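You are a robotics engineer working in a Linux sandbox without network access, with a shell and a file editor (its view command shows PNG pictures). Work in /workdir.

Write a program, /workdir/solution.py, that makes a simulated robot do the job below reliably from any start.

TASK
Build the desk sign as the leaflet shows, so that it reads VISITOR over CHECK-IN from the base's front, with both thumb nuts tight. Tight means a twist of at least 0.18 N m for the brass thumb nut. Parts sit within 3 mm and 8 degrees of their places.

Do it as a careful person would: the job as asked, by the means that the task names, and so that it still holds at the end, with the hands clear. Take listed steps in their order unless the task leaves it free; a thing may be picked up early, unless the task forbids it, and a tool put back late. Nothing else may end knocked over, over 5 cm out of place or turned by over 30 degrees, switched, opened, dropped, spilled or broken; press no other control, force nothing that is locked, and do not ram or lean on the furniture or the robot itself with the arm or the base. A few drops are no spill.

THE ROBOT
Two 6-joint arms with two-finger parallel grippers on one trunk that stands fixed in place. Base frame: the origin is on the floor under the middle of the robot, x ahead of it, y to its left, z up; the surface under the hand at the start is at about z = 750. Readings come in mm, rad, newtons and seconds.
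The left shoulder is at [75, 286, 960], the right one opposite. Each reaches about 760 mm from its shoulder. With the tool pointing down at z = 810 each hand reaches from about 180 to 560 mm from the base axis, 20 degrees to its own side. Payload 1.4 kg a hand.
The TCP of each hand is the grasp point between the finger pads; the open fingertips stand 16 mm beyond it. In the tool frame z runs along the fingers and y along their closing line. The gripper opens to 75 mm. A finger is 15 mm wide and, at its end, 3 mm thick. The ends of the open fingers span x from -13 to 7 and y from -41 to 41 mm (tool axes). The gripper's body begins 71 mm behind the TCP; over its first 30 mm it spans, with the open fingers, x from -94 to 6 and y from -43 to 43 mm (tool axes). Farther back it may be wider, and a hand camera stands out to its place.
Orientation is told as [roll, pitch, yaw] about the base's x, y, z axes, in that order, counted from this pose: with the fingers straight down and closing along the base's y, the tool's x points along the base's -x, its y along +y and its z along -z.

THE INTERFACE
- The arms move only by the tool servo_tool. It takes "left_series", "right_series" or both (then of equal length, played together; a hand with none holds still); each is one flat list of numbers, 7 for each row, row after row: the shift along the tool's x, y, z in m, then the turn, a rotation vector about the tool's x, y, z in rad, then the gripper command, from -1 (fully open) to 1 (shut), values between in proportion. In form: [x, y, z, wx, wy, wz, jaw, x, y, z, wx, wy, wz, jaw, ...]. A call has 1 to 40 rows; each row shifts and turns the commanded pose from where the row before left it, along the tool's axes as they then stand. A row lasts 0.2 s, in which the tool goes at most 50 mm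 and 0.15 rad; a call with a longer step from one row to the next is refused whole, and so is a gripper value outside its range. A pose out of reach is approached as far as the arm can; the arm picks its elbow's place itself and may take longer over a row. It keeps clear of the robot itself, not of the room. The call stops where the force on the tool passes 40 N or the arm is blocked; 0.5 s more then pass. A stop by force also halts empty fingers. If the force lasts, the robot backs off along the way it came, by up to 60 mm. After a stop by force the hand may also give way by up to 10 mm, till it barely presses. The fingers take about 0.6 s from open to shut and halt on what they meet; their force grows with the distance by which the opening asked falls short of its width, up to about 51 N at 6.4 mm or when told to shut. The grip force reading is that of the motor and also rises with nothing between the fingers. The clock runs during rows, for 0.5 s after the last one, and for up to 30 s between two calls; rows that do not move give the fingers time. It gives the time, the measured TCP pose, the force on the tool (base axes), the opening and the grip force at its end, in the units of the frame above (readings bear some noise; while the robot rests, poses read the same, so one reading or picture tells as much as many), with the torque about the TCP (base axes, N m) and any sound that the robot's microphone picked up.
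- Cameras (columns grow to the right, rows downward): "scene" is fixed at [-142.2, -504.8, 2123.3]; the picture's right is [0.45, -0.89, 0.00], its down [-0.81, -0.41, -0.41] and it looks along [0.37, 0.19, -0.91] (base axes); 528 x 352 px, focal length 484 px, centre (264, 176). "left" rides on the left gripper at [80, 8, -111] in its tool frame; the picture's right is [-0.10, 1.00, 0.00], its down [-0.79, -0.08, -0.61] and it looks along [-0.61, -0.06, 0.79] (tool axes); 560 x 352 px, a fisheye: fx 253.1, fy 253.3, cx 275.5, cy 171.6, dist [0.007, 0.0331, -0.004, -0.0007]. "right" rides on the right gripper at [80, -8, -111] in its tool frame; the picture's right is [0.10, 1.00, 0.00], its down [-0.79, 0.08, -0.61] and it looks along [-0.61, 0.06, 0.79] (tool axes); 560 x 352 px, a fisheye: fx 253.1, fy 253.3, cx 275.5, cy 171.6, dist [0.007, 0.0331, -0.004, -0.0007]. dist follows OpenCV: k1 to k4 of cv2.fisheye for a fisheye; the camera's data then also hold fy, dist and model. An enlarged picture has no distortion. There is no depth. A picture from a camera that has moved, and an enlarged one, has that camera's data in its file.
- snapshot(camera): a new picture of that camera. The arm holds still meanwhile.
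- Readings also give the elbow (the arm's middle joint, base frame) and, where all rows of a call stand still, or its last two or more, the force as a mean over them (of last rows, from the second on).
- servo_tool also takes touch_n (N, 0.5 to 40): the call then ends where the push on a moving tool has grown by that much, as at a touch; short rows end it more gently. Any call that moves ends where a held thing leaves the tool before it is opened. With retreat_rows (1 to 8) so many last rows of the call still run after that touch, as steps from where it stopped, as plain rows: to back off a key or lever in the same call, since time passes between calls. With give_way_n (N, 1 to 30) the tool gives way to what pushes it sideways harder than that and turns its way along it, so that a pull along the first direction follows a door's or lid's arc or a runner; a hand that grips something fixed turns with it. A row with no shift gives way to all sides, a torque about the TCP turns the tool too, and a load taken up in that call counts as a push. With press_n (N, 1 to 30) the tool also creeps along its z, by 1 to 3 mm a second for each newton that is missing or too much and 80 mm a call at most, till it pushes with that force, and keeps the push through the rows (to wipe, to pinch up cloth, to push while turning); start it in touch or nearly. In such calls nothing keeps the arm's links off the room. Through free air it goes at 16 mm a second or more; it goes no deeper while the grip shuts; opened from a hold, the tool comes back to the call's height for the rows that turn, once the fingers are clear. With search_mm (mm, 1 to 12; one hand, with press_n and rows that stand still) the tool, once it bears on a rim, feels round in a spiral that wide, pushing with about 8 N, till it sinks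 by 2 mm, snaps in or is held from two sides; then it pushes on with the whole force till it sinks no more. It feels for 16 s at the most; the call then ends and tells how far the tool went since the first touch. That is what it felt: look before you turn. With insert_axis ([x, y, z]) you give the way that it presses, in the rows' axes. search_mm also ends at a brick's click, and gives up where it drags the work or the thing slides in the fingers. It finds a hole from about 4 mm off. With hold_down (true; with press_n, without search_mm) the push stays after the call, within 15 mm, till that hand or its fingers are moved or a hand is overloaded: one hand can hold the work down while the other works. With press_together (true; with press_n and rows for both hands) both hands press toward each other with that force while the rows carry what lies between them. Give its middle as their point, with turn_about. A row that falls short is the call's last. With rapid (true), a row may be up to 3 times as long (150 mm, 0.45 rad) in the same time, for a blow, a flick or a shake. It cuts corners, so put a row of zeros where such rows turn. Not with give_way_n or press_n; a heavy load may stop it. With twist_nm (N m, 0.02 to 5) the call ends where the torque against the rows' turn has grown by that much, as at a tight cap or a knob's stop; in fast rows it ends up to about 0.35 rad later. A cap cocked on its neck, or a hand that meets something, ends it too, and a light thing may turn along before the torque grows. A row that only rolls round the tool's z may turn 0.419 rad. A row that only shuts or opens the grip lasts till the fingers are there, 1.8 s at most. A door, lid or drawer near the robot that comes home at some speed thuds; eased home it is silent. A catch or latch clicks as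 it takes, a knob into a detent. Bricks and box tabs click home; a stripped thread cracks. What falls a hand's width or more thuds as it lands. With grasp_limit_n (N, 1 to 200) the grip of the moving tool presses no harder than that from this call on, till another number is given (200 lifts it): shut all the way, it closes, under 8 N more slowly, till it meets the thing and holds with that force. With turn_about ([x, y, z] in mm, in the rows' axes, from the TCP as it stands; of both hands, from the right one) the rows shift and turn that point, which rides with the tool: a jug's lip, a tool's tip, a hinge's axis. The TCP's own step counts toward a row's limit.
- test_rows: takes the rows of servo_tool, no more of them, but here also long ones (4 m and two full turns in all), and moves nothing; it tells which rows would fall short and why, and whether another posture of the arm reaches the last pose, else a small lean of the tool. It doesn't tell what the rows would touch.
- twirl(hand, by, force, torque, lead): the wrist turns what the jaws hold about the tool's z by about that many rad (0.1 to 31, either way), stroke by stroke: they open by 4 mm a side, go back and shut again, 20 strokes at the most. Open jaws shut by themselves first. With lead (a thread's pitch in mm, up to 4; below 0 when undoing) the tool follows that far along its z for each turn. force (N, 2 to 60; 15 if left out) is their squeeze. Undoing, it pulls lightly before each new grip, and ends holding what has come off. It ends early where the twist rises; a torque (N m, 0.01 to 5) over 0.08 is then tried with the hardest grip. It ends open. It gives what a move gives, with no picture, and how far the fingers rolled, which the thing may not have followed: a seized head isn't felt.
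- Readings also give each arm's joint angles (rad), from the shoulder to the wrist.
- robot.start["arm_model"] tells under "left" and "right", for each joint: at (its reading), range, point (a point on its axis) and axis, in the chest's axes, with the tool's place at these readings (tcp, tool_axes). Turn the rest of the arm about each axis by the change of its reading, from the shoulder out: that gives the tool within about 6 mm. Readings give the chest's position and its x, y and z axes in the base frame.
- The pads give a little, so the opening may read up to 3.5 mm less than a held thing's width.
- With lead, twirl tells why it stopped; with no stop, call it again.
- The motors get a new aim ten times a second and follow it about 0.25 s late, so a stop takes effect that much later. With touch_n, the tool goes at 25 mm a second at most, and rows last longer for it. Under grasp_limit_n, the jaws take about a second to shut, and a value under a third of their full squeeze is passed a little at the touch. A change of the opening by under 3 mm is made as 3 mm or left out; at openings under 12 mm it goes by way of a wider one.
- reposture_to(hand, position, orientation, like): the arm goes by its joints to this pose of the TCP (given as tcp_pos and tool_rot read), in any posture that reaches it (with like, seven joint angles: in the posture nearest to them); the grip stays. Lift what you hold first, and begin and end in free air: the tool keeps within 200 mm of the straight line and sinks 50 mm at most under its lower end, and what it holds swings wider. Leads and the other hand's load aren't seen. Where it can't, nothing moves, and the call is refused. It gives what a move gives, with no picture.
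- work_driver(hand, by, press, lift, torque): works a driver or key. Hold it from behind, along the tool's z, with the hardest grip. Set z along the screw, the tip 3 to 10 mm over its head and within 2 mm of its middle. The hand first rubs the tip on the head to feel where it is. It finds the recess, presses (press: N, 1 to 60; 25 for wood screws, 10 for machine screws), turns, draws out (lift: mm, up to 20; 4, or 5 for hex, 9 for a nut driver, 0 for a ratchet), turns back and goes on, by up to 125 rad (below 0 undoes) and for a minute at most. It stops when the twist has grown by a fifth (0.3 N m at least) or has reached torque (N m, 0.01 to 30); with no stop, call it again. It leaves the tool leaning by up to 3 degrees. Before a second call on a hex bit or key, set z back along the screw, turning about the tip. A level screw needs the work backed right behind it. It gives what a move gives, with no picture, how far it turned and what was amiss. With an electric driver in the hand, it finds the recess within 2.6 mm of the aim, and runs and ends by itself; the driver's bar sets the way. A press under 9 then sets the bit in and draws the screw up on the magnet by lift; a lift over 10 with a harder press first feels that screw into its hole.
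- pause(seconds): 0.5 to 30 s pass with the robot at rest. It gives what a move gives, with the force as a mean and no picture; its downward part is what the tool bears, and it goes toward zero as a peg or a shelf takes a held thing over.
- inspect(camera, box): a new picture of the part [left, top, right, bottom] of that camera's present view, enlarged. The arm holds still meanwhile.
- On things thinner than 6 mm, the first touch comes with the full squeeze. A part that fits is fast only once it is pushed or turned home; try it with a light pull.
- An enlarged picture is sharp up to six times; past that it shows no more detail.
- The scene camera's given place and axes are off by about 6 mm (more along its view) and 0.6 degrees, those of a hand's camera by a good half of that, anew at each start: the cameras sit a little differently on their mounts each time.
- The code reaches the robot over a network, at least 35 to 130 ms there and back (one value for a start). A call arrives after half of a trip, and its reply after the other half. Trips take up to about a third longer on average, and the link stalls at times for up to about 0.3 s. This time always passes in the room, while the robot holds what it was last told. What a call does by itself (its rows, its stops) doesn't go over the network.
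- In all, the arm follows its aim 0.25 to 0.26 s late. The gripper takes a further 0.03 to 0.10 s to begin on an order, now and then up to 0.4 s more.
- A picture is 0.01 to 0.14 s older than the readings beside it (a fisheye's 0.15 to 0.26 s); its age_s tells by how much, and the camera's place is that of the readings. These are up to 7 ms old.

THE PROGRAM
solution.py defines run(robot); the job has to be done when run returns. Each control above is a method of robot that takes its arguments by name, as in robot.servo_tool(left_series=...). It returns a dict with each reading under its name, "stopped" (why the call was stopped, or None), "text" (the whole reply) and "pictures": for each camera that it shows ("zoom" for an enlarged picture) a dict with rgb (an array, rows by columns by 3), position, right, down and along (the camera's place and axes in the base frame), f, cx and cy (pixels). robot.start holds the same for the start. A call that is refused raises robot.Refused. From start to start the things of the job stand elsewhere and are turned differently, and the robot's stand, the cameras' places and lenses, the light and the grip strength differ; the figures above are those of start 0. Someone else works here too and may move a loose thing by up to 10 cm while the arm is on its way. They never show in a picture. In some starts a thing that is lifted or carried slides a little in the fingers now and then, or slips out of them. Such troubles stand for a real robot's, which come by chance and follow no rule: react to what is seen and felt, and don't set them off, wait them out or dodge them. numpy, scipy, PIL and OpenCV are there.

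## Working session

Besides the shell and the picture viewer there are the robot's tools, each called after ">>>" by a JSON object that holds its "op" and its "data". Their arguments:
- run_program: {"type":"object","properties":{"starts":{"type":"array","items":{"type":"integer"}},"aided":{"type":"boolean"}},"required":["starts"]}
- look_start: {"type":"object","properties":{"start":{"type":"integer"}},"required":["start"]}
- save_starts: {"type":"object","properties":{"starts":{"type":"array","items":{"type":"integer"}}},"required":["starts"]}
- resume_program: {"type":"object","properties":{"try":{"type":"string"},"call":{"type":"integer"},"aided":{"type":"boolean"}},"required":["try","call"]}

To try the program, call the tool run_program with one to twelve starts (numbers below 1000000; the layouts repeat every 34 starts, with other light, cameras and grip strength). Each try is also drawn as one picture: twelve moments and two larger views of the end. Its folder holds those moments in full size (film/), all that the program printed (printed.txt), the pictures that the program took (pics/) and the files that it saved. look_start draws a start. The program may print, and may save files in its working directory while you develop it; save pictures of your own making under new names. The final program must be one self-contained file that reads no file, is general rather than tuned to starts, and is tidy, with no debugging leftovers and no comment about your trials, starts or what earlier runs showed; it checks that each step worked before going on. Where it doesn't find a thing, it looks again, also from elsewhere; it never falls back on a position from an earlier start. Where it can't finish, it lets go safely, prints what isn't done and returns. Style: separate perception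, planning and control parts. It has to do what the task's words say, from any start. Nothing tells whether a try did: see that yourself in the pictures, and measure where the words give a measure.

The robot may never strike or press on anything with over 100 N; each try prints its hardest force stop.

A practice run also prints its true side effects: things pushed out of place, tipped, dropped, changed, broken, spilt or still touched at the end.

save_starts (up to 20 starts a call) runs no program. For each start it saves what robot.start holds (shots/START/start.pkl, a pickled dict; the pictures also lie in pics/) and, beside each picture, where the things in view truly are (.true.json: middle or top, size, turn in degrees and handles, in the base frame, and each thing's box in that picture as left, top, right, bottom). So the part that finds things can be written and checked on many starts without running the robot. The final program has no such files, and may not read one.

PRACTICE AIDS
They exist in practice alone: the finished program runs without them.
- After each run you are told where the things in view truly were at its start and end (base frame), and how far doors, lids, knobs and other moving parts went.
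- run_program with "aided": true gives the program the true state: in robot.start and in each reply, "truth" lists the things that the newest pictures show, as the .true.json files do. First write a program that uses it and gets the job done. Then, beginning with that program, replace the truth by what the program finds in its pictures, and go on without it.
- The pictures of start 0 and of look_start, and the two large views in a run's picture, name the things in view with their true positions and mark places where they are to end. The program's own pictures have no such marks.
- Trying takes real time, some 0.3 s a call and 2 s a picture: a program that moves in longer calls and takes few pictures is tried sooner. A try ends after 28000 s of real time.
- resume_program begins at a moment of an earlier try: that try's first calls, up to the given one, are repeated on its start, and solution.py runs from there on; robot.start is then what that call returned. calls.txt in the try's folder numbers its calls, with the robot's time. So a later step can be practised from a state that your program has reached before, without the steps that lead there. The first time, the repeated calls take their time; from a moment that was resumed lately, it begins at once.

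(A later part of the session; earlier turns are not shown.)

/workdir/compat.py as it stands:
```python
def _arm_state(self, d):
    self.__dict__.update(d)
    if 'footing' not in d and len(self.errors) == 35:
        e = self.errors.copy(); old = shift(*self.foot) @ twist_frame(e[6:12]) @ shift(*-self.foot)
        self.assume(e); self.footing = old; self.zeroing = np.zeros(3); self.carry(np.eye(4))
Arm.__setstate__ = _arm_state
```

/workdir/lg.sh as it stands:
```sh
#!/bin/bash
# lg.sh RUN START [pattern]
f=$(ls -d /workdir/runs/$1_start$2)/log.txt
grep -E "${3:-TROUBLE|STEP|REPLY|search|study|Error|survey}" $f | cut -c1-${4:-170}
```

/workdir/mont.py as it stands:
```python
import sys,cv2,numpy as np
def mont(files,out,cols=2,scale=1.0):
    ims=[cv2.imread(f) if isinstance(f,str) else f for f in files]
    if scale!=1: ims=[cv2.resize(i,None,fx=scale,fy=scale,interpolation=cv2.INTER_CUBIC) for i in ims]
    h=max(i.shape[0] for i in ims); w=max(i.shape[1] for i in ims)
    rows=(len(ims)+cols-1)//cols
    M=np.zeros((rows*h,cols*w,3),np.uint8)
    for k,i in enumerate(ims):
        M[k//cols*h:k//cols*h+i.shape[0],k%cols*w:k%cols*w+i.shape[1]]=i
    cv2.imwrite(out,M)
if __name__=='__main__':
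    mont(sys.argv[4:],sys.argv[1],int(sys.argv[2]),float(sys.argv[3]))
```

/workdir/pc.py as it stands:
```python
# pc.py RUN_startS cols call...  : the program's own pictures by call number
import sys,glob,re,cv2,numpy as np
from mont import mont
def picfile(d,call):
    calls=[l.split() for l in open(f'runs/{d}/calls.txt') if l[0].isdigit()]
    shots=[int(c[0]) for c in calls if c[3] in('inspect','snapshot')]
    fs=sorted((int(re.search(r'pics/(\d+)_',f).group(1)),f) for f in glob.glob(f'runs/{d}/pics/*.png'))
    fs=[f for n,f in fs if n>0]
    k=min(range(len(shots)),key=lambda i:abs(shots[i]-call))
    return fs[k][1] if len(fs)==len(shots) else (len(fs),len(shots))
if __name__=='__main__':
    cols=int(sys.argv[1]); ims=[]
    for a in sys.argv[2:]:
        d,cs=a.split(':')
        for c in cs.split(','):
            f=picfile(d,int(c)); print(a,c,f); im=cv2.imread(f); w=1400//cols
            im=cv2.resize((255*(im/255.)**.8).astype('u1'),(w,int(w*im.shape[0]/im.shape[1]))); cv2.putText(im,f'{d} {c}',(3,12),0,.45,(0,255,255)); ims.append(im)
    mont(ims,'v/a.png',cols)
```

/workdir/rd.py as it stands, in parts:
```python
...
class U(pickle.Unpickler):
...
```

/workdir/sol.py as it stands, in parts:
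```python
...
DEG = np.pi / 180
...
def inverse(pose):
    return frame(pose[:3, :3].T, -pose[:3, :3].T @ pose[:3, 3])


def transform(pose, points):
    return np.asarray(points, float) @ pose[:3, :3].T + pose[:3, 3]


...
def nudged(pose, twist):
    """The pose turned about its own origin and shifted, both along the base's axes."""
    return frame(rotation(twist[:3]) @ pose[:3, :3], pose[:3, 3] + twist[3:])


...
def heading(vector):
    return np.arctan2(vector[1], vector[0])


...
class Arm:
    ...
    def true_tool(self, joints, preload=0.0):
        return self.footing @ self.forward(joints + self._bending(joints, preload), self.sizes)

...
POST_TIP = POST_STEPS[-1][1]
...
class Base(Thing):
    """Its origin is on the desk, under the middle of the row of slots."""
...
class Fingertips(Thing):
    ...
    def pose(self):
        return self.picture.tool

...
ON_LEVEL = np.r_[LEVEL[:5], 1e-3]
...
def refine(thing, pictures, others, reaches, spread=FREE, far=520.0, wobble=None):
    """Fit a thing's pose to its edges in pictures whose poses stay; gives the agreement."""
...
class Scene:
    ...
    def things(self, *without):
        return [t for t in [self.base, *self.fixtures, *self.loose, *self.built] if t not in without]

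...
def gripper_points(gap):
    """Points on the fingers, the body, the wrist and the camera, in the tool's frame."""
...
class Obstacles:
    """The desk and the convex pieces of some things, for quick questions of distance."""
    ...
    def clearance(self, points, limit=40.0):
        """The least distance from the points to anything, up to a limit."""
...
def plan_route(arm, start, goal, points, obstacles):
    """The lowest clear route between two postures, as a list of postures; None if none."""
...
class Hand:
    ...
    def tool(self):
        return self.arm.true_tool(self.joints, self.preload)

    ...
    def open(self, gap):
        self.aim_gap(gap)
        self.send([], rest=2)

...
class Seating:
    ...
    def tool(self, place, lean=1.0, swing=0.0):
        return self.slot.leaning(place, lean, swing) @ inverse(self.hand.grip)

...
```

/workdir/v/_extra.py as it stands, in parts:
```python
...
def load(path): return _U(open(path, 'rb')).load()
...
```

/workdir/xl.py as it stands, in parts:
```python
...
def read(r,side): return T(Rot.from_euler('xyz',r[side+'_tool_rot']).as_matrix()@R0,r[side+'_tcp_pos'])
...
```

View /workdir/v/a.png

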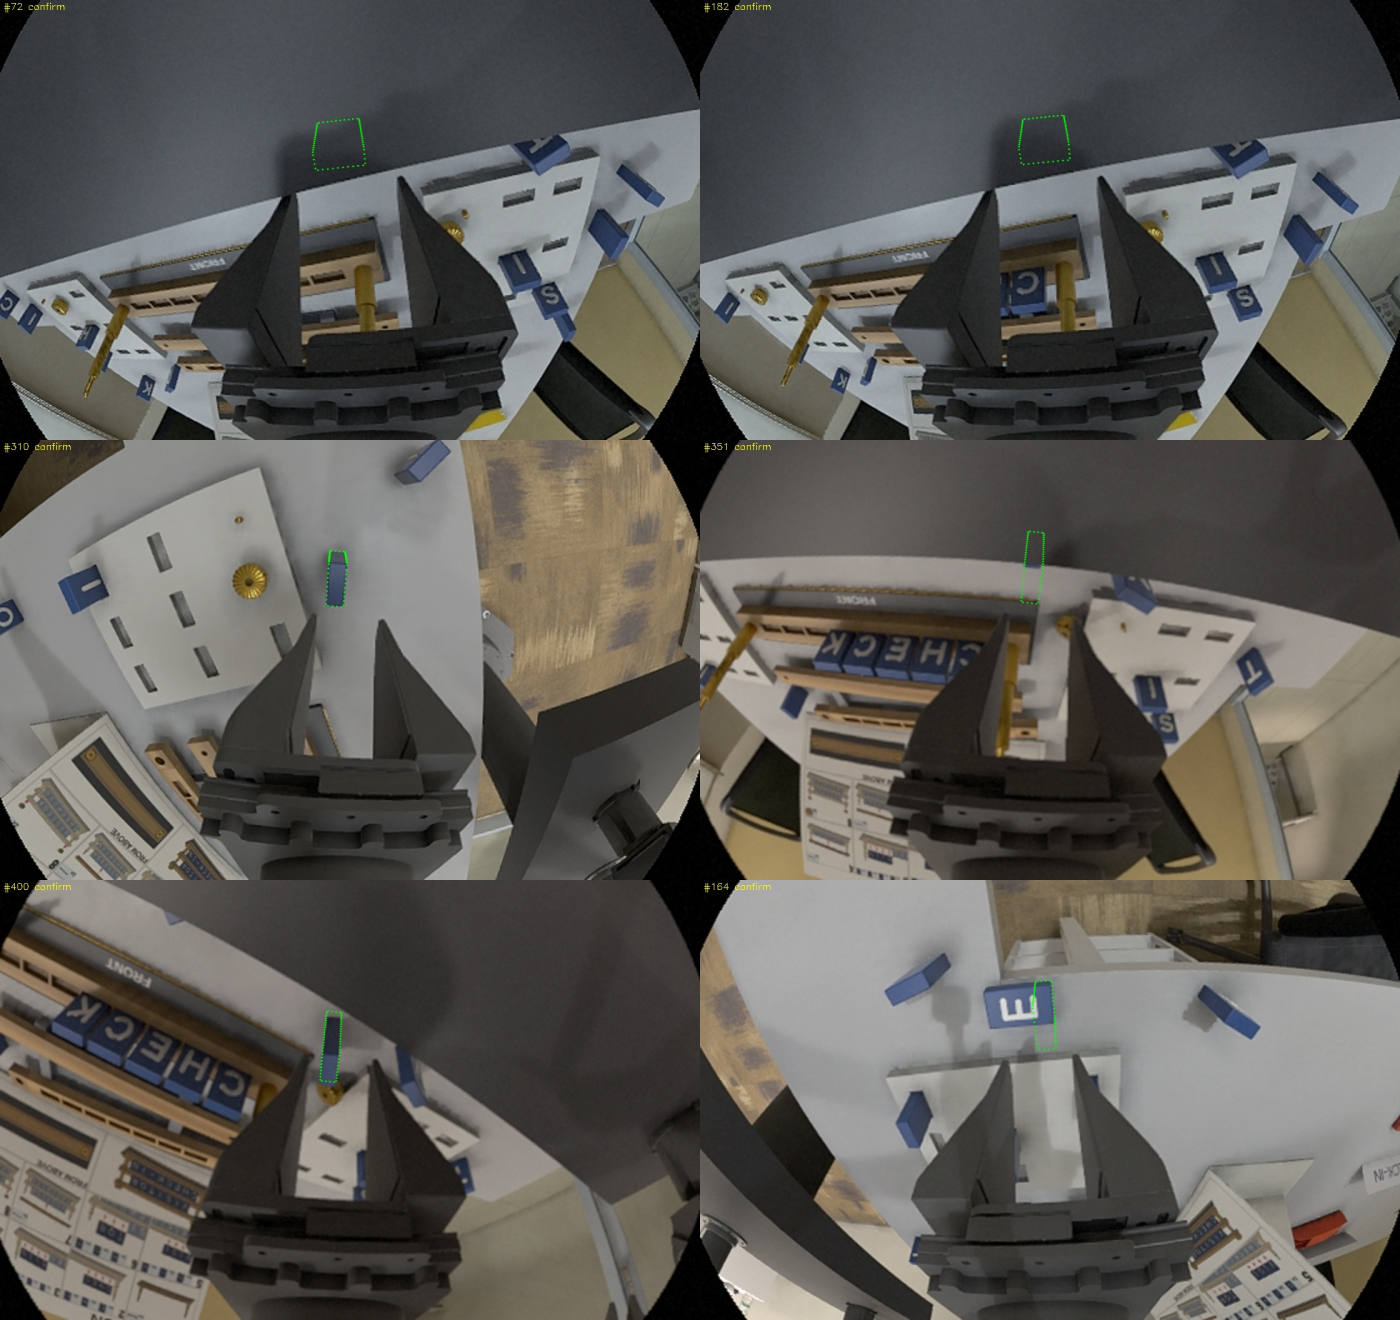

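```bash
cd /workdir && sed -i 's/return fs\[k\]\[1\] if/return fs[k] if/' pc.py && python pc.py 3 034_start51:715,839 034_start53:710,828 034_start46:1014,1065
```

```text
034_start51:715,839 715 runs/034_start51/pics/774_zoom.png
034_start51:715,839 839 runs/034_start51/pics/902_zoom.png
034_start53:710,828 710 runs/034_start53/pics/767_zoom.png
034_start53:710,828 828 runs/034_start53/pics/889_zoom.png
034_start46:1014,1065 1014 runs/034_start46/pics/1080_zoom.png
034_start46:1014,1065 1065 runs/034_start46/pics/1132_zoom.png
```

View /workdir/v/a.png

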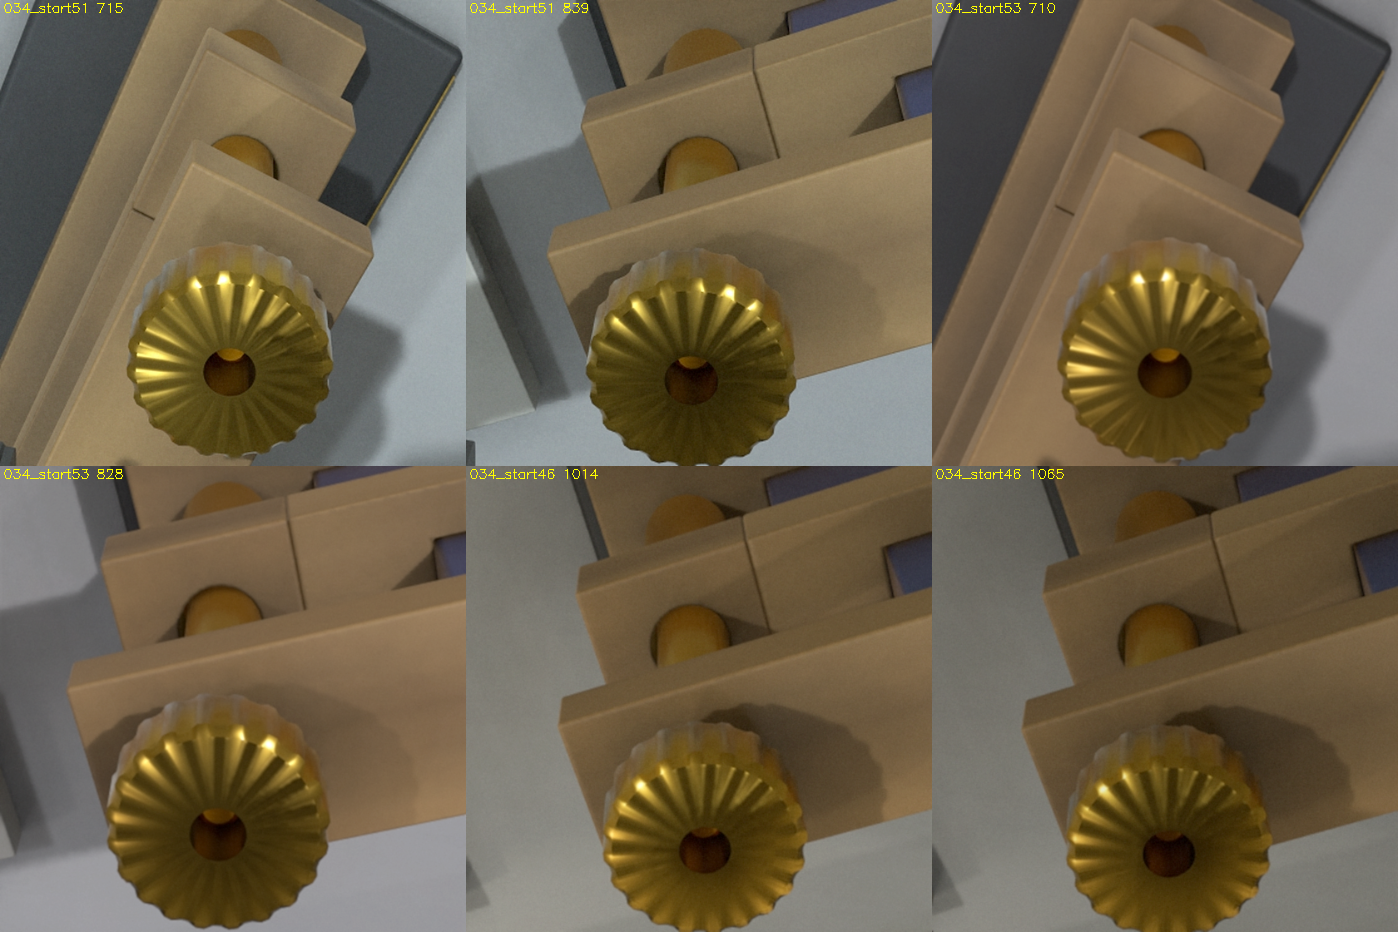

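```bash
cd /workdir && for s in 37 38 44 50 55; do echo "=== $s"; ./lg.sh 034 $s 'TROUBLE|REPLY|ERROR|SIGN|LAY' 170 | head -24; done
```

```text
=== 37
  568.3 #266 TROUBLE a tile is not where it was None < pick handle advance fetch put_tile
  639.0 #294   REPLY t: 639.0 | left_tcp_pos: [297.9, -5.6, 823.0] | left_tool_rot: [0.092, -0.035, 0.574] | left_wrist_force: [-0.3, 1.0, 2.6] | left_mean force: [-8.7, 
  639.0 #294 TROUBLE the left arm stopped: stopped in row 3 (left hand): the force on the tool passed its limit at 43 N (the readings are from after the stop); the comman
  666.8 #311 TROUBLE a tile is not where it was None < pick handle advance fetch put_tile
  735.6 #340   REPLY t: 735.6 | left_tcp_pos: [300.8, -7.6, 820.3] | left_tool_rot: [0.087, -0.058, 0.574] | left_wrist_force: [-1.0, 0.4, 1.7] | left_mean force: [-10.49
  735.6 #340 TROUBLE the left arm stopped: stopped in row 4 (left hand): the force on the tool passed its limit at 40 N (the readings are from after the stop); the comman
  763.4 #357 TROUBLE a tile is not where it was None < pick handle advance fetch put_tile
  806.4 #380   REPLY t: 806.4 | left_tcp_pos: [298.1, -12.2, 822.9] | left_tool_rot: [0.073, -0.031, 0.56] | left_wrist_force: [-0.5, 1.1, 3.1] | left_mean force: [-11.52
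  806.4 #380 TROUBLE the left arm stopped: stopped in row 3 (left hand): the force on the tool passed its limit at 40 N (the readings are from after the stop); the comman
  845.6 #401   REPLY t: 845.6 | left_tcp_pos: [299.9, -13.5, 820.8] | left_tool_rot: [0.066, -0.026, 0.554] | left_wrist_force: [-3.4, 3.8, 2.2] | left_mean force: [-8.49
  845.6 #401 TROUBLE the left arm stopped: stopped in row 3 (left hand): the force on the tool passed its limit at 44 N (the readings are from after the stop); the comman
  884.0 #422   REPLY t: 884.0 | left_tcp_pos: [298.0, -14.0, 823.2] | left_tool_rot: [0.061, -0.005, 0.539] | left_wrist_force: [1.1, -1.8, -1.0] | left_moment: [0.08, -0
  884.0 #422 TROUBLE the left arm stopped: stopped in row 8 (left hand): the force on the tool passed its limit at 40 N (the readings are from after the stop); the comman
=== 38
  332.8 #151 TROUBLE a tile is not between the fingers None < take pick handle advance fetch put_tile
  843.6 #406 TROUBLE no tile K is found None < tile_with put_tile work run <module> _run_code
 1176.3 #573 TROUBLE no tile K is found None < tile_with put_tile work run <module> _run_code
 1486.8 #744 TROUBLE no tile K is found None < tile_with put_tile work run <module> _run_code
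 1794.7 #919 TROUBLE no tile K is found None < tile_with put_tile work run <module> _run_code
 2087.4 #1091 TROUBLE no tile K is found None < tile_with put_tile work run <module> _run_code
 2401.6 #1264 TROUBLE no tile K is found None < tile_with put_tile work run <module> _run_code
 2688.6 #1440 TROUBLE no tile K is found None < tile_with put_tile work run <module> _run_code
 3005.5 #1611 TROUBLE no tile K is found None < tile_with put_tile work run <module> _run_code
=== 44
  410.0 #177 TROUBLE a tile is not seen in the hand None < find_in_hand _fih measure set_down handle advance tile_with
  417.5 #182 TROUBLE a tile is not seen in the hand None < find_in_hand _fih measure set_down free_hand recover
  417.5 #182  LAY DOWN
  426.6 #186   REPLY t: 426.6 | left_tcp_pos: [196.8, 517.3, 983.6] | left_tool_rot: [0.019, 0.011, 0.962] | left_wrist_force: [1.7, 3.1, -0.1] | left_mean force: [1.69, 
 1525.6 #709 TROUBLE a tile can't be made out Tile@[595 169 777] < study handle <genexpr> advance fetch put_tile
 1731.9 #817 TROUBLE a rail is not found None < put_rail work run <module> _run_code _run_module_as_main
 1823.2 #866 TROUBLE a rail is not found None < put_rail work run <module> _run_code _run_module_as_main
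 1918.0 #915 TROUBLE a rail is not found None < put_rail work run <module> _run_code _run_module_as_main
 2010.2 #964 TROUBLE a rail is not found None < put_rail work run <module> _run_code _run_module_as_main
 2108.2 #1013 TROUBLE a rail is not found None < put_rail work run <module> _run_code _run_module_as_main
 2200.5 #1062 TROUBLE a rail is not found None < put_rail work run <module> _run_code _run_module_as_main
=== 50
 1457.1 #674 TROUBLE there is no way to take a thumb nut Nut@[ 266 -248  757] < advance fetch start_nut work run <module>
 1502.0 #691 TROUBLE there is no way to take a thumb nut Nut@[ 266 -248  757] < advance fetch start_nut work run <module>
 1546.1 #708 TROUBLE there is no way to take a thumb nut Nut@[ 266 -248  758] < advance fetch start_nut work run <module>
 1593.1 #725 TROUBLE there is no way to take a thumb nut Nut@[ 266 -248  758] < advance fetch start_nut work run <module>
 1638.4 #742 TROUBLE there is no way to take a thumb nut Nut@[ 266 -249  758] < advance fetch start_nut work run <module>
 1684.8 #759 TROUBLE there is no way to take a thumb nut Nut@[ 267 -249  758] < advance fetch start_nut work run <module>
 1731.9 #776 TROUBLE there is no way to take a thumb nut Nut@[ 267 -248  759] < advance fetch start_nut work run <module>
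 1779.6 #793 TROUBLE there is no way to take a thumb nut Nut@[ 266 -248  758] < advance fetch start_nut work run <module>
=== 55
 1459.7 #702 TROUBLE there is no way to take a thumb nut Nut@[ 371 -454  759] < advance fetch start_nut work run <module>
 1498.8 #719 TROUBLE there is no way to take a thumb nut Nut@[ 371 -454  759] < advance fetch start_nut work run <module>
 1538.7 #736 TROUBLE there is no way to take a thumb nut Nut@[ 371 -454  759] < advance fetch start_nut work run <module>
 1578.8 #753 TROUBLE there is no way to take a thumb nut Nut@[ 371 -454  759] < advance fetch start_nut work run <module>
 1616.7 #770 TROUBLE there is no way to take a thumb nut Nut@[ 371 -454  759] < advance fetch start_nut work run <module>
 1668.3 #789 TROUBLE there is no way to take a thumb nut Nut@[ 371 -456  759] < advance fetch start_nut work run <module>
 1728.4 #810 TROUBLE there is no way to take a thumb nut Nut@[ 372 -455  759] < advance fetch start_nut work run <module>
 1789.6 #831 TROUBLE there is no way to take a thumb nut Nut@[ 372 -455  757] < advance fetch start_nut work run <module>
```

```bash
cd /workdir && sed -n '1,32p' runs/034_start37/log.txt | cut -c1-110; awk '$1>470 && $1<680' runs/034_start37/log.txt | cut -c1-420 | grep -v seat
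```

```text
    0.0 #0  survey
   72.9 #46 scene Base [ 409.2 -200.5  750. ] z[-0. -0.  1.] yaw-0
   Tray [ 444. -484.  750.] z[0. 0. 1.] yaw-3
   Tray [452. 100. 750.] z[0. 0. 1.] yaw0
   Leaflet [ 643. -193.  750.] z[-0.  0.  1.] yaw-7
   Stand [ 4.   1.6 -0. ] z[-0.  0.  1.] yaw0
   Cradle [ 535.5 -182.3  750. ] z[0. 0. 1.] yaw-2
   Cradle [ 535.4 -182.4  750. ] z[0. 0. 1.] yaw-2
   Rail [ 504.5 -181.1  763.8] z[0. 0. 1.] yaw-2
   Rail [ 566.4 -183.6  763.9] z[0. 0. 1.] yaw-2
   Tile [ 253.7 -144.3  774. ] z[0. 0. 1.] yaw-92
   Tile [ 308.8 -102.9  774. ] z[ 0. -0.  1.] yaw-60
   Tile [ 436.1 -633.9  774. ] z[-0. -0.  1.] yaw51
   Tile [ 669.  -502.9  771.2] z[ 0. -0.  1.] yaw39
   Tile [628.2 227.  774. ] z[-0. -0.  1.] yaw-117
   Tile [ 254.2 -278.9  774. ] z[-0. -0.  1.] yaw123
   Tile [415.1 267.8 774. ] z[ 0. -0.  1.] yaw105
   Tile [449.8  99.6 778.7] z[-0.  0.  1.] yaw-1
   Tile [ 515.9 -539.7  778.9] z[-0. -0.  1.] yaw-3
   Tile [573.5  14.6 774. ] z[ 0. -0.  1.] yaw109
   Tile [ 309.  -288.3  774. ] z[0. 0. 1.] yaw66
   Tile [ 545.7 -378.3  774. ] z[-0.  0.  1.] yaw-75
   Tile [525.  151.7 778.8] z[-0.  0.  1.] yaw-0
   Tile [374.6 151.7 779.2] z[ 0. -0.  1.] yaw-0
   Tile [ 443.6 -484.1  778.8] z[ 0. -0.  1.] yaw-3
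   Nut [ 389.2 -471.3  771. ] z[0. 0. 1.] yaw17
   Nut [387.1  -8.3 762.6] z[-0.98 -0.17 -0.01] yaw-80
   72.9 #46 STEP put_tile CHECK-IN 0
  107.9 #48   read Tile@[ 254 -144  774] ('T', False)
  107.9 #49   read Tile@[ 309 -103  774] ('V', False)
  107.9 #50   read Tile@[450 100 779] ('I', False)
  107.9 #51   read Tile@[525 152 779] ('S', False)
  470.9 #222   as_seen fit 0.91 [-0.1  0.1  0.8 -1. ]
  470.9 #222   sits TileC@[ 409 -183  789] True [ 0.  -1.5]
  470.9 #222 STEP put_tile CHECK-IN 4
  470.9 #222  pick right TileK@[ 669 -503  771] [ 669.  -502.9  771.2] z[ 0. -0.  1.] yaw39 w12 z[ 0.   -0.64 -0.77] tip[0. 4. 5.] c2.1 SKEW
  477.5 #224   confirm TileK@[ 674 -505  771] fit 0.55 [ 0.  -0.   0.3  4.9 -2.6 -0.3] OK 1
  487.3 #228    trim 9.7
  489.8 #230   held gap 12.2
  496.7 #232   in hand fit 0.85 (tool axes) [-0.   5.5  0.   4.3  0.7 -4.9]
  507.4 #238  set down TileK@[ 292 -356  774] [ 292. -356.  774.] z[0. 0. 1.] yaw150
  507.4 #238  pick right TileK@[ 292 -356  774] [ 292. -356.  774.] z[0. 0. 1.] yaw150 w12 z[ 0. -0. -1.] tip[ 0. -7.  7.] c0.7
  514.8 #240   confirm TileK@[ 296 -359  774] fit 0.85 [ 0.   0.   5.   4.2 -2.8  0.3] OK 1
  526.2 #246   held gap 11.9
  534.6 #248   in hand fit 0.78 (tool axes) [ 0.   1.2 -0.   0.  -0.5  2.8]
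  534.6 #248   as_seen fit 0.81 [ 0.1 -0.2  1.5  0.2]
  540.9 #252   in hand fit 0.73 (tool axes) [ 0.   0.  -0.  -0.  -0.1 -0.1]
  540.9 #252   as_seen fit 0.86 [ 0.1 -0.3  0.9  0.1]
  540.9 #252   touched [ 4.5  4.3 -1.8] side -1
  556.8 #260   as_seen fit 0.88 [ 0.1 -0.3  0.8 -0.8]
  556.8 #260   sits TileK@[ 409 -217  789] True [-0.5  0. ]
  556.8 #260 STEP put_tile CHECK-IN 5
  556.8 #260  pick right Tile-@[375 152 779] [374.6 151.7 779.2] z[ 0. -0.  1.] yaw-0 w12 z[ 0.    0.34 -0.94] tip[  0. -12.  13.] c2.2
  562.1 #262   confirm Tile-@[375 152 779] fit 0.00 [0. 0. 0. 0. 0. 0.] NOT THERE 1
  568.3 #266   confirm Tile-@[375 152 779] fit 0.00 [0. 0. 0. 0. 0. 0.] NOT THERE 2
  568.3 #266 TROUBLE a tile is not where it was None < pick handle advance fetch put_tile
  568.3 #266 STEP recover
  573.8 #269  search Tile [374.56 151.66 779.2 ]
  601.2 #280  now ['Rail@[ 505 -181  764]', 'Rail@[ 566 -184  764]', 'TileT@[ 254 -144  774]', 'TileV@[ 309 -103  774]', 'TileI@[ 436 -634  774]', 'Tile@[628 227 774]', 'TileI@[ 516 -540  779]', 'TileN@[ 309 -288  774]', 'TileO@[ 546 -378  774]', 'Nut@[ 389 -471  771]', 'Tile@[396 228 778]', 'Tile@[455 157 777]', 'Tile@[539 190 779]', 'Nut@[302  81 759]']
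  601.2 #280 STEP put_tile CHECK-IN 5
  618.4 #282   read Tile@[396 228 778] ('-', False)
  618.4 #283   read Tile@[455 157 777] ('I', False)
  618.4 #284   read Tile@[539 190 779] ('S', False)
  618.4 #284  pick left Tile-@[396 228 778] [395.7 227.6 778. ] z[0. 0. 1.] yaw-14 w12 z[ 0. -0. -1.] tip[0. 0. 0.] c0.0
  624.8 #286   confirm Tile-@[393 226 778] fit 0.84 [ 0.  -0.   0.4 -2.3 -1.5 -0.2] OK 1
  631.8 #290   held gap 11.7
  635.0 #292   in hand fit 0.91 (tool axes) [ 0.1  0.8 -0.  -2.5 -0.7 -0.2]
  639.0 #294   REPLY t: 639.0 | left_tcp_pos: [297.9, -5.6, 823.0] | left_tool_rot: [0.092, -0.035, 0.574] | left_wrist_force: [-0.3, 1.0, 2.6] | left_mean force: [-8.7, 26.85, 26.59] | left_moment: [0.02, -0.32, 0.09] | left_finger_gap: 11.7 | left_grasp_force: 57.4 | left_joint angles: [0.819, 0.668, 0.0, 1.564, 0.995, 1.621, 1.398] | 
  639.0 #294 TROUBLE the left arm stopped: stopped in row 3 (left hand): the force on the tool passed its limit at 43 N (the readings are from after the stop); the commanded pose is now the measured one None < send follow trim set_down handle advance
  639.0 #294 STEP recover
  646.8 #299   in hand fit 0.93 (tool axes) [ 0.1  1.3  0.  -1.  -0.2  1.3]
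  650.5 #301    trim 7.2
  656.8 #305  set down Tile-@[424 244 774] [424. 244. 774.] z[0. 0. 1.] yaw-30
  656.8 #305 STEP put_tile CHECK-IN 5
  656.8 #305  pick left Tile-@[424 244 774] [424. 244. 774.] z[0. 0. 1.] yaw-30 w12 z[ 0. -0. -1.] tip[0. 0. 0.] c0.0
  661.3 #307   confirm Tile-@[424 244 774] fit 0.39 [0. 0. 0. 0. 0. 0.] NOT THERE 1
  666.8 #311   confirm Tile-@[424 244 774] fit 0.51 [0. 0. 0. 0. 0. 0.] NOT THERE 2
  666.8 #311 TROUBLE a tile is not where it was None < pick handle advance fetch put_tile
  666.8 #311 STEP recover
  671.1 #314  search Tile [424. 244. 774.]
```

View /workdir/runs/034_start37/film.png

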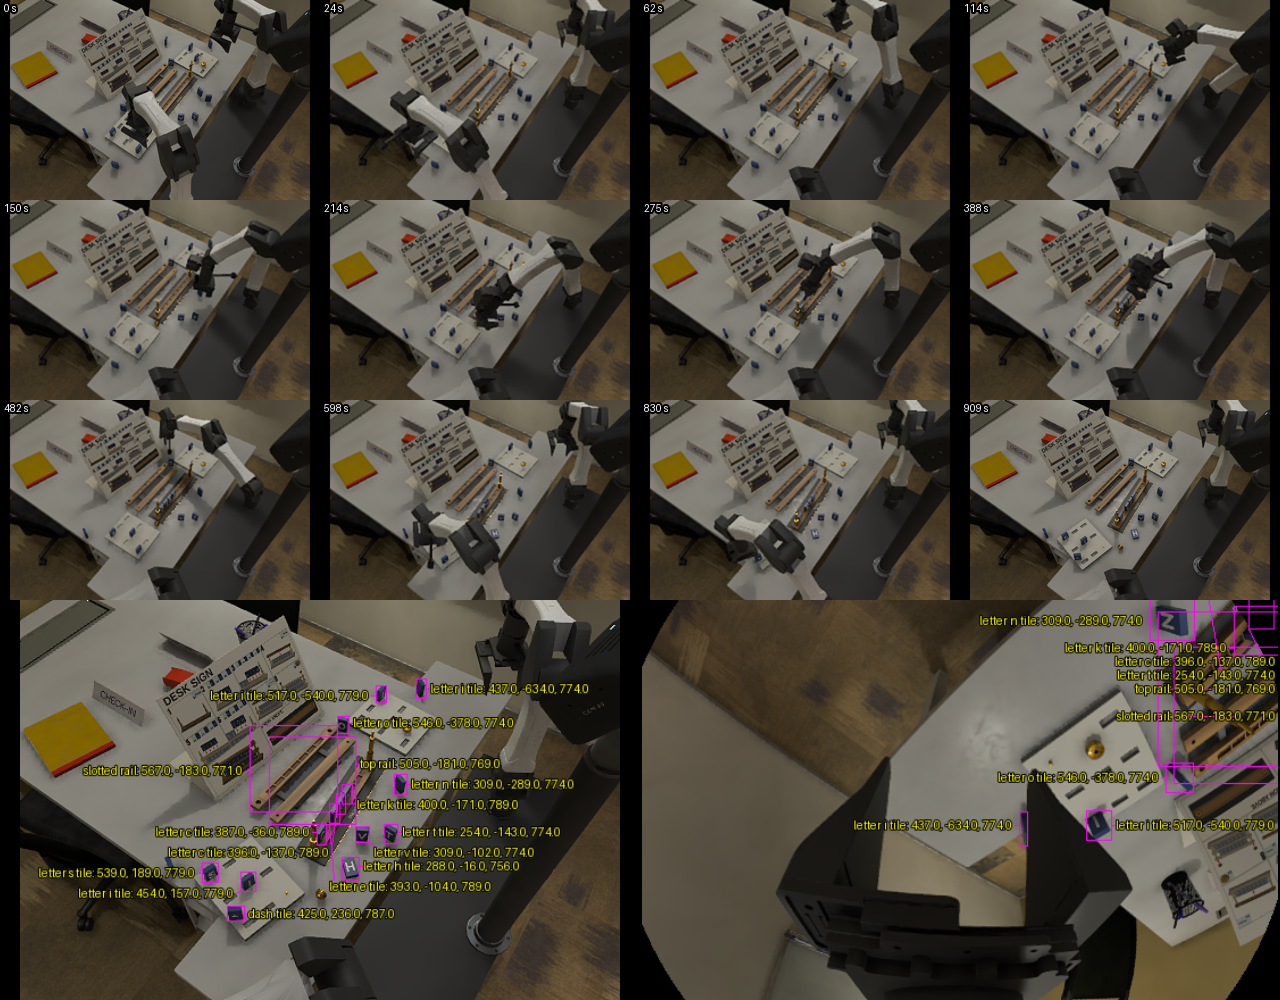

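```bash
cd /workdir && sed -n '252,300p' runs/034_start37/calls.txt | tr '\n' ';'; python pc.py 3 034_start37:260,262,266,271,273,275,277,279,286
```

```text
252 541.0 s inspect;253 543.0 s servo_tool;254 546.6 s servo_tool;255 549.0 s servo_tool;256 549.7 s servo_tool;257 550.9 s servo_tool;258 553.1 s servo_tool;259 556.8 s servo_tool;260 556.8 s inspect;261 562.1 s servo_tool;262 562.1 s snapshot;263 564.6 s servo_tool;264 564.7 s inspect;265 568.3 s servo_tool;266 568.4 s inspect;267 569.3 s servo_tool;268 572.1 s servo_tool;269 573.8 s servo_tool;270 576.5 s servo_tool;271 576.5 s snapshot;272 580.1 s servo_tool;273 580.2 s snapshot;274 586.1 s servo_tool;275 586.2 s snapshot;276 593.0 s servo_tool;277 597.6 s servo_tool;278 597.6 s snapshot;279 601.2 s servo_tool;280 601.2 s snapshot;281 618.4 s servo_tool;282 618.5 s inspect;283 618.7 s inspect;284 618.8 s inspect;285 624.8 s servo_tool;286 624.8 s snapshot;287 627.2 s servo_tool;288 629.0 s servo_tool;289 630.1 s servo_tool;290 631.8 s servo_tool;291 635.0 s servo_tool;292 635.1 s inspect;293 638.0 s servo_tool;294 639.0 s servo_tool;295 639.8 s servo_tool;296 641.8 s servo_tool;297 643.6 s servo_tool;298 646.8 s servo_tool;299 646.9 s inspect;300 648.7 s servo_tool;034_start37:260,262,266,271,273,275,277,279,286 260 runs/034_start37/pics/300_zoom.png
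034_start37:260,262,266,271,273,275,277,279,286 262 runs/034_start37/pics/302_right.png
034_start37:260,262,266,271,273,275,277,279,286 266 runs/034_start37/pics/307_zoom.png
034_start37:260,262,266,271,273,275,277,279,286 271 runs/034_start37/pics/312_right.png
034_start37:260,262,266,271,273,275,277,279,286 273 runs/034_start37/pics/314_right.png
034_start37:260,262,266,271,273,275,277,279,286 275 runs/034_start37/pics/316_right.png
034_start37:260,262,266,271,273,275,277,279,286 277 runs/034_start37/pics/320_left.png
034_start37:260,262,266,271,273,275,277,279,286 279 runs/034_start37/pics/320_left.png
034_start37:260,262,266,271,273,275,277,279,286 286 runs/034_start37/pics/328_left.png
```

View /workdir/v/a.png

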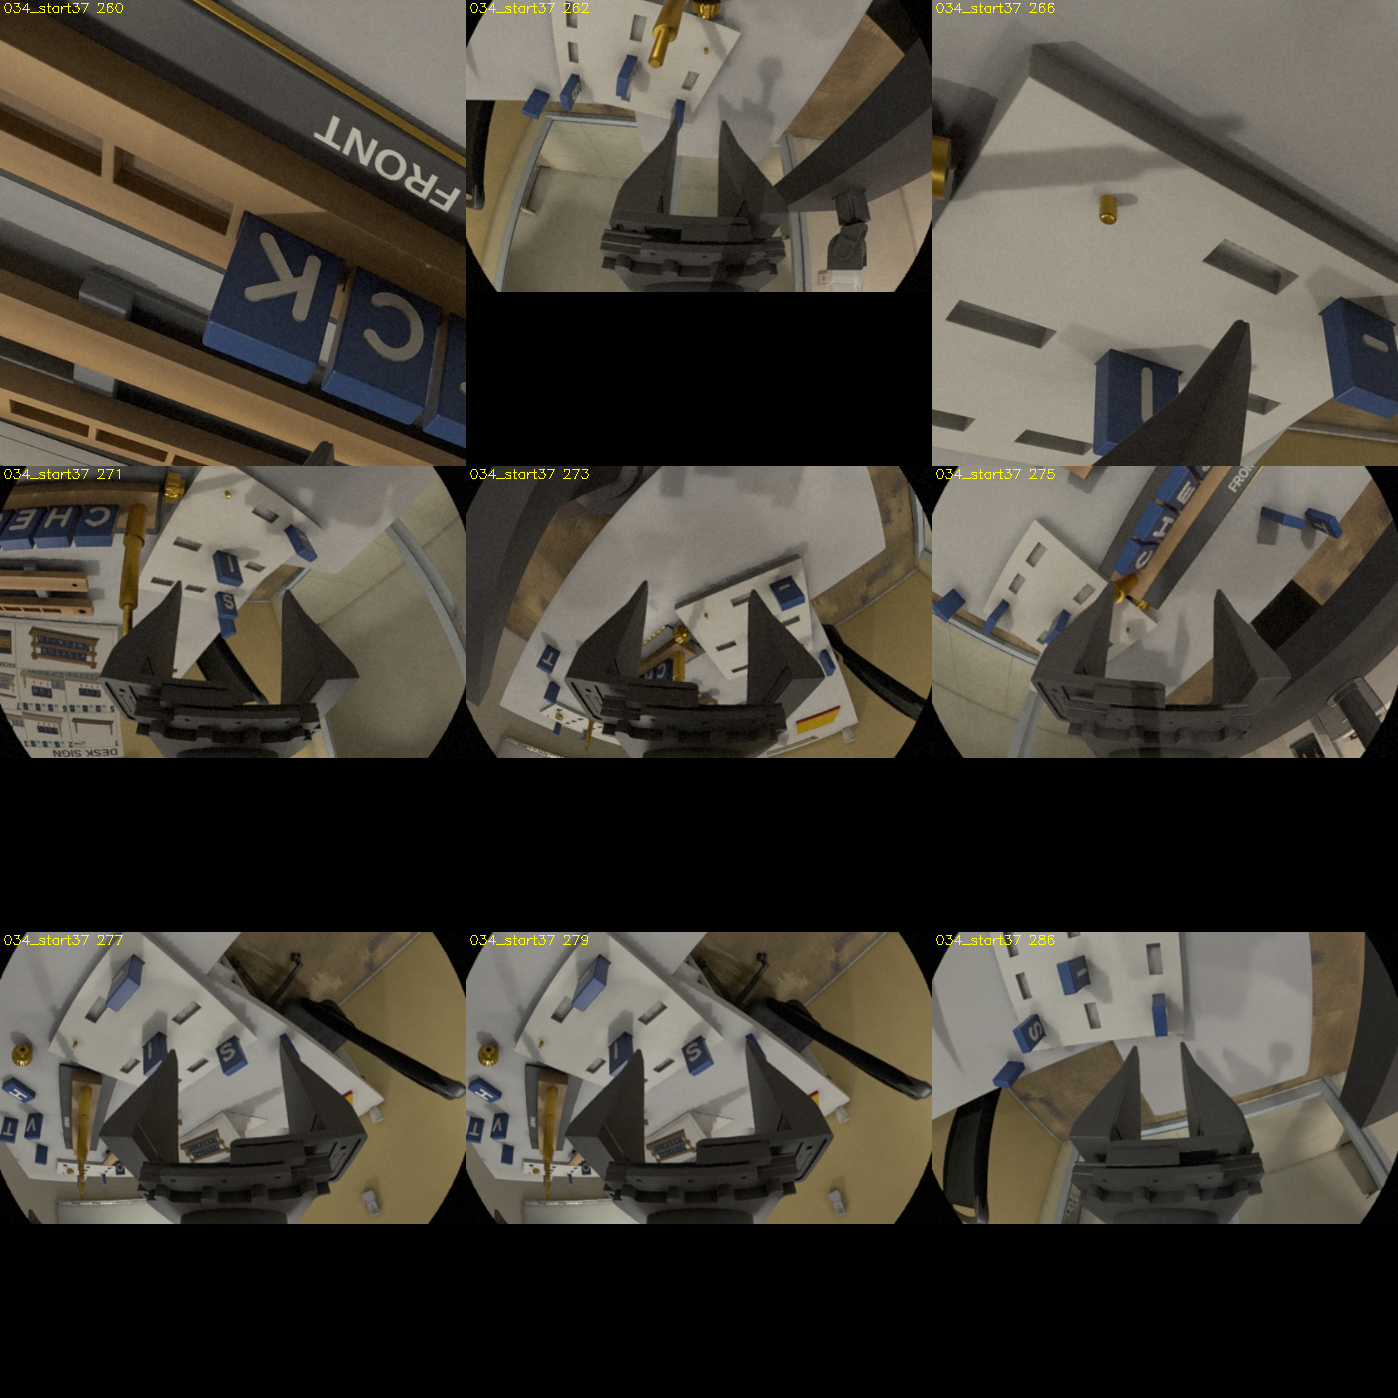

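```bash
cd /workdir && cat pl2.py | head -50; cat > jb.py <<'E'
from rd import *
import zlib, io
def jload(path):
    job=U(io.BytesIO(zlib.decompress(open(path,'rb').read()))).load(); return job
E
python - <<'E'
from jb import *
sc,*P=U(open('runs/034_start37/k0280_update.pkl','rb')).load()
for p in P:
    b=Base(sc.base.pose.copy()); 
    best=max(((refine(bb:=Base(nudged(sc.base.pose,np.r_[0,0,a*DEG,x,y,0])),[p],[],(10,6,3),ON_LEVEL,900),bb.pose) for a in (-5,0,5,10) for x in (-20,0) for y in (0,25,50,75,100)),key=lambda r:r[0])
    print(p.eye.round(), round(best[0],2), best[1][:3,3].round(1), round(heading(best[1][:3,0])/DEG,1))
job=jload('runs/034_start37/job0260.pkl'); h=job.hands['right']; sc=job.scene
_,thing,p=U(open('runs/034_start37/k0262_confirm.pkl','rb')).load()
print(h.joints,p.joints,h.tool[:3,3],p.tool[:3,3],p.eye)
pts=gripper_points(75); ob=Obstacles(sc.things())
route=plan_route(h.arm,h.joints,p.joints,pts,ob)
tip=transform(sc.base.pose,(0,152,POST_TIP))
for a,b in zip([h.joints,*route],route):
    for j in np.linspace(a,b,8):
        T=h.arm.true_tool(j); print(j.round(2),T[:3,3].round(),'tip in tool',transform(inverse(T),tip).round(), round(ob.clearance(transform(T,pts)),1))
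E
```

```text
"""planner-only walk through the whole job"""
from pl import *
def assign(sc,s):
    T=[t for t in truth(s) if 'tile' in t['name']]; left=[]
    for tile in sc.all_loose(Tile):
        t=min(T,key=lambda t:np.linalg.norm(tile.place-t['centre']))
        if np.linalg.norm(tile.place-t['centre'])<15:
            tile.letter='-' if 'dash' in t['name'] else t['name'].split()[1].upper()
            if t['tilt']==0:
                tile.pose=frame(rot_z(np.radians(t['yaw']+90)),t['centre'])
            elif tile.pose[2,0]>0.3: tile.pose=tile.pose@HALF_TURNS[1]
        else: left.append(tile)
    have=[t.letter for t in sc.all_loose(Tile)]; need=list(LOWER_ROW+UPPER_ROW)
    for h in have:
        if h in need: need.remove(h)
    for t,l in zip(left,need): t.letter=l
class W:
    def __init__(s,sc,arms): s.sc=sc; s.arms=list(arms.values()); s.q={a:read_posture(a,PARKED[a.side]) for a in s.arms}; s.act=arms['right']; s.cpu=0; s.worst=0; s.n=0; s.dist=0
    def go(s,arm,q,pts,held=None,tag=''):
        if arm is not s.act:
            a=s.act; s.act=arm; s._go(a,read_posture(a,PARKED[a.side]),gripper_points(40),None,'park')
        s._go(arm,q,pts,held,tag)
    def _go(s,arm,q,pts,held,tag):
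        t0=time.time()
        r=None if q is None else plan_route(arm,s.q[arm],q,pts,Obstacles(s.sc.things(held)))
        s.worst=max(s.worst,time.time()-t0)
        if r is None:
            print('      NO ROUTE',tag,arm.side,q); ob=Obstacles(s.sc.things(held))
            if q is not None:
              for e in (s.q[arm],q): print('        ',arm.true_tool(e)[:3,3],e,'clear',round(ob.clearance(transform(arm.true_tool(e),pts)),1),[round(c) for c,_ in ways_out(arm,e,pts,ob)])
        else: s.dist+=(np.abs(np.diff([s.q[arm],*r],axis=0))*LEVERS).max(1).sum()
        if q is not None: s.q[arm]=q
    def fetch(s,thing,goal,shun=()):
        t0=time.time(); plan=Transfer(s.sc,thing,s.arms,goal,shun); found=plan.first_hold(); dt=time.time()-t0; s.cpu+=dt; s.worst=max(s.worst,dt); s.n+=1
        if found is None:
            near=sorted([t for t in s.sc.loose if t is not thing and not isinstance(t,Rail) and thing.distance(t.place)<110],key=lambda t:thing.distance(t.place))
            if not near or shun: raise Trouble('no way')
            print('    blocker',near[0].name,near[0].place.round(),'of',thing.place.round()); return s.fetch(near[0],None,[thing])
        arm,g,alias,stage=found
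        thing.pose=thing.pose@alias; tool=thing.pose@g.entry; APPROACH=leeway(arm,tool,backed,APPROACHES); LIFT=leeway(arm,tool,raised,LIFTS)
        if g.entry is not g.tool: print('    skew',thing.name,thing.place.round(),rotation_vector(g.entry@inverse(g.tool))/DEG,gs(g),round(dt,1))
        if V: print('    ',thing.name,getattr(thing,'letter',''),thing.place.round(),arm.side,gs(g),'steep',round(tool[2,2],2),'->',stage and (stage.rest[:3,3].round(),stage.rest[2,:3].round()),round(dt,1))
        s.go(arm,arm.joints_for(backed(tool,APPROACH),margin=0),gripper_points(g.gap),None,'pick')
        s.q[arm]=arm.joints_for(raised(tool,LIFT),margin=0); s.pts=np.r_[gripper_points(round(g.width)),load_points(thing,inverse(g.tool))]
        if stage is None: return arm,g
        T=stage.release@g.tool; APPROACH=leeway(arm,T,backed,APPROACHES); LIFT=leeway(arm,T,raised,LIFTS)
        s.go(arm,arm.joints_for(raised(stage.release@g.tool,LIFT),margin=0),s.pts,thing,'stage')
        s.q[arm]=arm.joints_for(backed(stage.release@g.tool,APPROACH),margin=0); thing.pose=stage.rest
V=os.environ.get('V'); APPROACH=35
for s in map(int,sys.argv[1:]):
[283.  56. 936.] 0.65 [ 404.7 -102.1  750. ] 2.8
[216. 227. 968.] 0.78 [ 403.8 -101.8  750. ] 2.5
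[453. -36. 980.] 0.23 [ 412.1 -100.7  750. ] 3.9
[377. 313. 939.] 0.65 [ 409. -101.  750.] 5.1
[467. 157. 976.] 0.69 [ 405.2 -102.1  750. ] 3.7
[ 0.42  0.12  2.22  0.37 -0.01 -0.  ] [ 0.89  0.93  0.85  1.09  0.26 -0.63] [ 362.92 -163.76  863.87] [373.35 113.92 884.71] [384.38  -2.5  958.94]
[ 0.42  0.12  2.22  0.37 -0.01 -0.  ] [ 363. -163.  864.] tip in tool [-97.  82.  12.] 35.5
[ 0.49  0.24  2.01  0.48  0.03 -0.09] [ 384. -124.  878.] tip in tool [-66.  47.  11.] 32.6
[ 0.55  0.35  1.8   0.6   0.07 -0.18] [399. -83. 888.] tip in tool [-32.  17.   7.] 17.8
[ 0.62  0.47  1.59  0.72  0.11 -0.27] [407. -41. 897.] tip in tool [ 6. -6.  1.] 24.1
[ 0.69  0.59  1.38  0.83  0.14 -0.36] [409.   1. 902.] tip in tool [ 44. -23.  -7.] 27.9
[ 0.75  0.71  1.17  0.95  0.18 -0.45] [403.  42. 906.] tip in tool [ 83. -33. -18.] 40.0
[ 0.82  0.82  0.96  1.07  0.22 -0.54] [391.  80. 906.] tip in tool [121. -37. -32.] 40.0
[ 0.88  0.94  0.75  1.18  0.26 -0.63] [372. 115. 904.] tip in tool [157. -35. -48.] 40.0
[ 0.88  0.94  0.75  1.18  0.26 -0.63] [372. 115. 904.] tip in tool [157. -35. -48.] 40.0
[ 0.88  0.94  0.77  1.17  0.26 -0.63] [372. 115. 901.] tip in tool [156. -35. -51.] 40.0
[ 0.88  0.94  0.78  1.16  0.26 -0.63] [372. 115. 899.] tip in tool [155. -35. -53.] 40.0
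[ 0.88  0.94  0.79  1.14  0.26 -0.63] [372. 115. 896.] tip in tool [154. -35. -56.] 40.0
[ 0.88  0.93  0.81  1.13  0.26 -0.63] [372. 115. 893.] tip in tool [153. -35. -59.] 40.0
[ 0.88  0.93  0.82  1.12  0.26 -0.63] [372. 115. 890.] tip in tool [152. -35. -61.] 40.0
[ 0.88  0.93  0.84  1.11  0.26 -0.63] [372. 115. 887.] tip in tool [151. -35. -64.] 40.0
[ 0.89  0.93  0.85  1.09  0.26 -0.63] [372. 115. 884.] tip in tool [150. -35. -67.] 40.0
```

```bash
cd /workdir && w() { echo "=== $1"; awk -v a=$2 -v b=$3 '{n=substr($2,2)+0} $2~/^#/ && n>=a && n<=b' runs/034_start$1/log.txt | cut -c1-${4:-230} | grep -v "  seat"; }; w 35 340 400; w 35 400 480 | grep -E "TROU|now|pick|set down|STEP"; w 35 520 560
```

```text
=== 35
  709.4 #343   mount [119. 129.] gap 27.5
  713.9 #344   mount [118.8 129.4] gap 27.5
  720.1 #345   mount [118.7 130.2] gap 27.5
  726.4 #349   in hand fit 0.86 (tool axes) [ 0.   0.2 -0.   0.1  0.1  0.3]
  726.4 #349   as_seen fit 0.74 [0.1 0.5 2.  0.8]
  731.4 #351   mount [139.4 151.9] gap 27.5
  733.4 #352   mount [138.  137.3] gap 27.5
  736.4 #353   mount [137.3 135.9] gap 27.5
  741.5 #356   mount [119.4 129.2] gap 27.5
  745.9 #357   mount [119.  130.3] gap 27.5
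  751.9 #358   mount [118.9 130.7] gap 27.5
  758.0 #362   in hand fit 0.86 (tool axes) [ 0.   0.1  0.1 -0.  -0.1  0.2]
  758.0 #362   as_seen fit 0.73 [0.  0.2 2.1 0.6]
  763.9 #365   mount [138.6 149.3] gap 27.5
  765.9 #366   mount [136.1 133.9] gap 27.5
  768.9 #367   mount [137.2 134. ] gap 27.5
  775.9 #371   mount [119.1 128.2] gap 27.5
  780.2 #372   mount [119.2 130.4] gap 27.5
  786.2 #373   mount [119.3 130.7] gap 27.5
  790.0 #375 TROUBLE the rail doesn't go over the posts None < run put_rail work run <module> _run_code
  790.0 #375 STEP recover
  794.3 #378 TROUBLE there is no place for the slotted rail None < stage_for set_down free_hand recover
  794.3 #378 STEP recover
  794.3 #378  LAY DOWN
  810.1 #383  search Rail [ 237.29 -600.62  757.34]
  810.1 #383  survey
  882.7 #429  now ['Rail@[ 504 -200  764]', 'TileI@[ 273 -643  774]', 'TileV@[401 201 763]', 'TileI@[ 524 -552  779]', 'Tile@[ 605 -458  774]', 'TileR@[665 108 774]', 'TileT@[363 253 774]', 'TileS@[525 152 779]', 'Nut@[ 403 -452  
  882.7 #429 STEP put_rail True
  985.5 #475  now ['Rail@[ 504 -200  764]', 'TileI@[ 273 -643  774]', 'TileV@[401 201 763]', 'TileI@[ 524 -552  779]', 'Tile@[ 605 -458  774]', 'TileR@[665 108 774]', 'TileT@[363 253 774]', 'TileS@[525 152 779]', 'Nut@[ 403 -452  
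  985.5 #475 TROUBLE a rail is not found None < put_rail work run <module> _run_code _run_module_as_main
  985.5 #475 STEP recover
 1013.5 #478 STEP put_rail True
 1013.5 #478  pick right Rail@[ 237 -599  750] [ 236.7 -598.6  750.2] z[-0.  0.  1.] yaw150 w28 z[ 0.  0. -1.] tip[   0. -115.    2.] c3.0
=== 35
 1127.5 #523    trim 4.7
 1130.3 #525   held gap 29.4
 1135.5 #527   in hand fit 0.56 (tool axes) [ 0.   2.4 -0.   7.9  0.5  1.4]
 1140.1 #529    trim 17.2
 1146.7 #533  set down TileV@[292 -68 774] [292. -68. 774.] z[0. 0. 1.] yaw-60
 1146.7 #533  pick right TileV@[292 -68 774] [292. -68. 774.] z[0. 0. 1.] yaw-60 w12 z[ 0.    0.17 -0.98] tip[ 0. -1.  7.] c0.5
 1152.0 #535   confirm TileV@[292 -68 774] fit 0.26 [0. 0. 0. 0. 0. 0.] NOT THERE 1
 1157.6 #539   confirm TileV@[292 -68 774] fit 0.42 [0. 0. 0. 0. 0. 0.] NOT THERE 2
 1157.6 #539 TROUBLE a tile is not where it was None < pick handle advance fetch put_tile
 1157.6 #539 STEP recover
 1163.1 #542  search Tile [292. -68. 774.]
 1185.8 #552  now ['Rail@[ 504 -200  764]', 'TileI@[ 273 -643  774]', 'TileI@[ 524 -552  779]', 'Tile@[ 605 -458  774]', 'TileR@[665 108 774]', 'TileT@[363 253 774]', 'TileS@[525 152 779]', 'Nut@[ 403 -452  771]', 'Nut@[363   3 76
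 1185.8 #552 STEP put_tile VISITOR 0
 1193.8 #554   read Tile@[672 -76 823] (None, False)
 1193.8 #555   read Tile@[300 -75 757] ('V', True)
 1197.0 #557   read Tile@[672 -76 823] (None, False)
 1197.0 #557  pick right TileV@[300 -75 757] [300.5 -75.3 757.1] z[-1.  0. -0.] yaw-57 w30 z[1. 0. 0.] tip[0. 0. 0.] c4.0
 1204.6 #559   confirm TileV@[302 -76 757] fit 0.95 [-0.  -0.  -0.1  1.2 -0.8  0.2] OK 1
```

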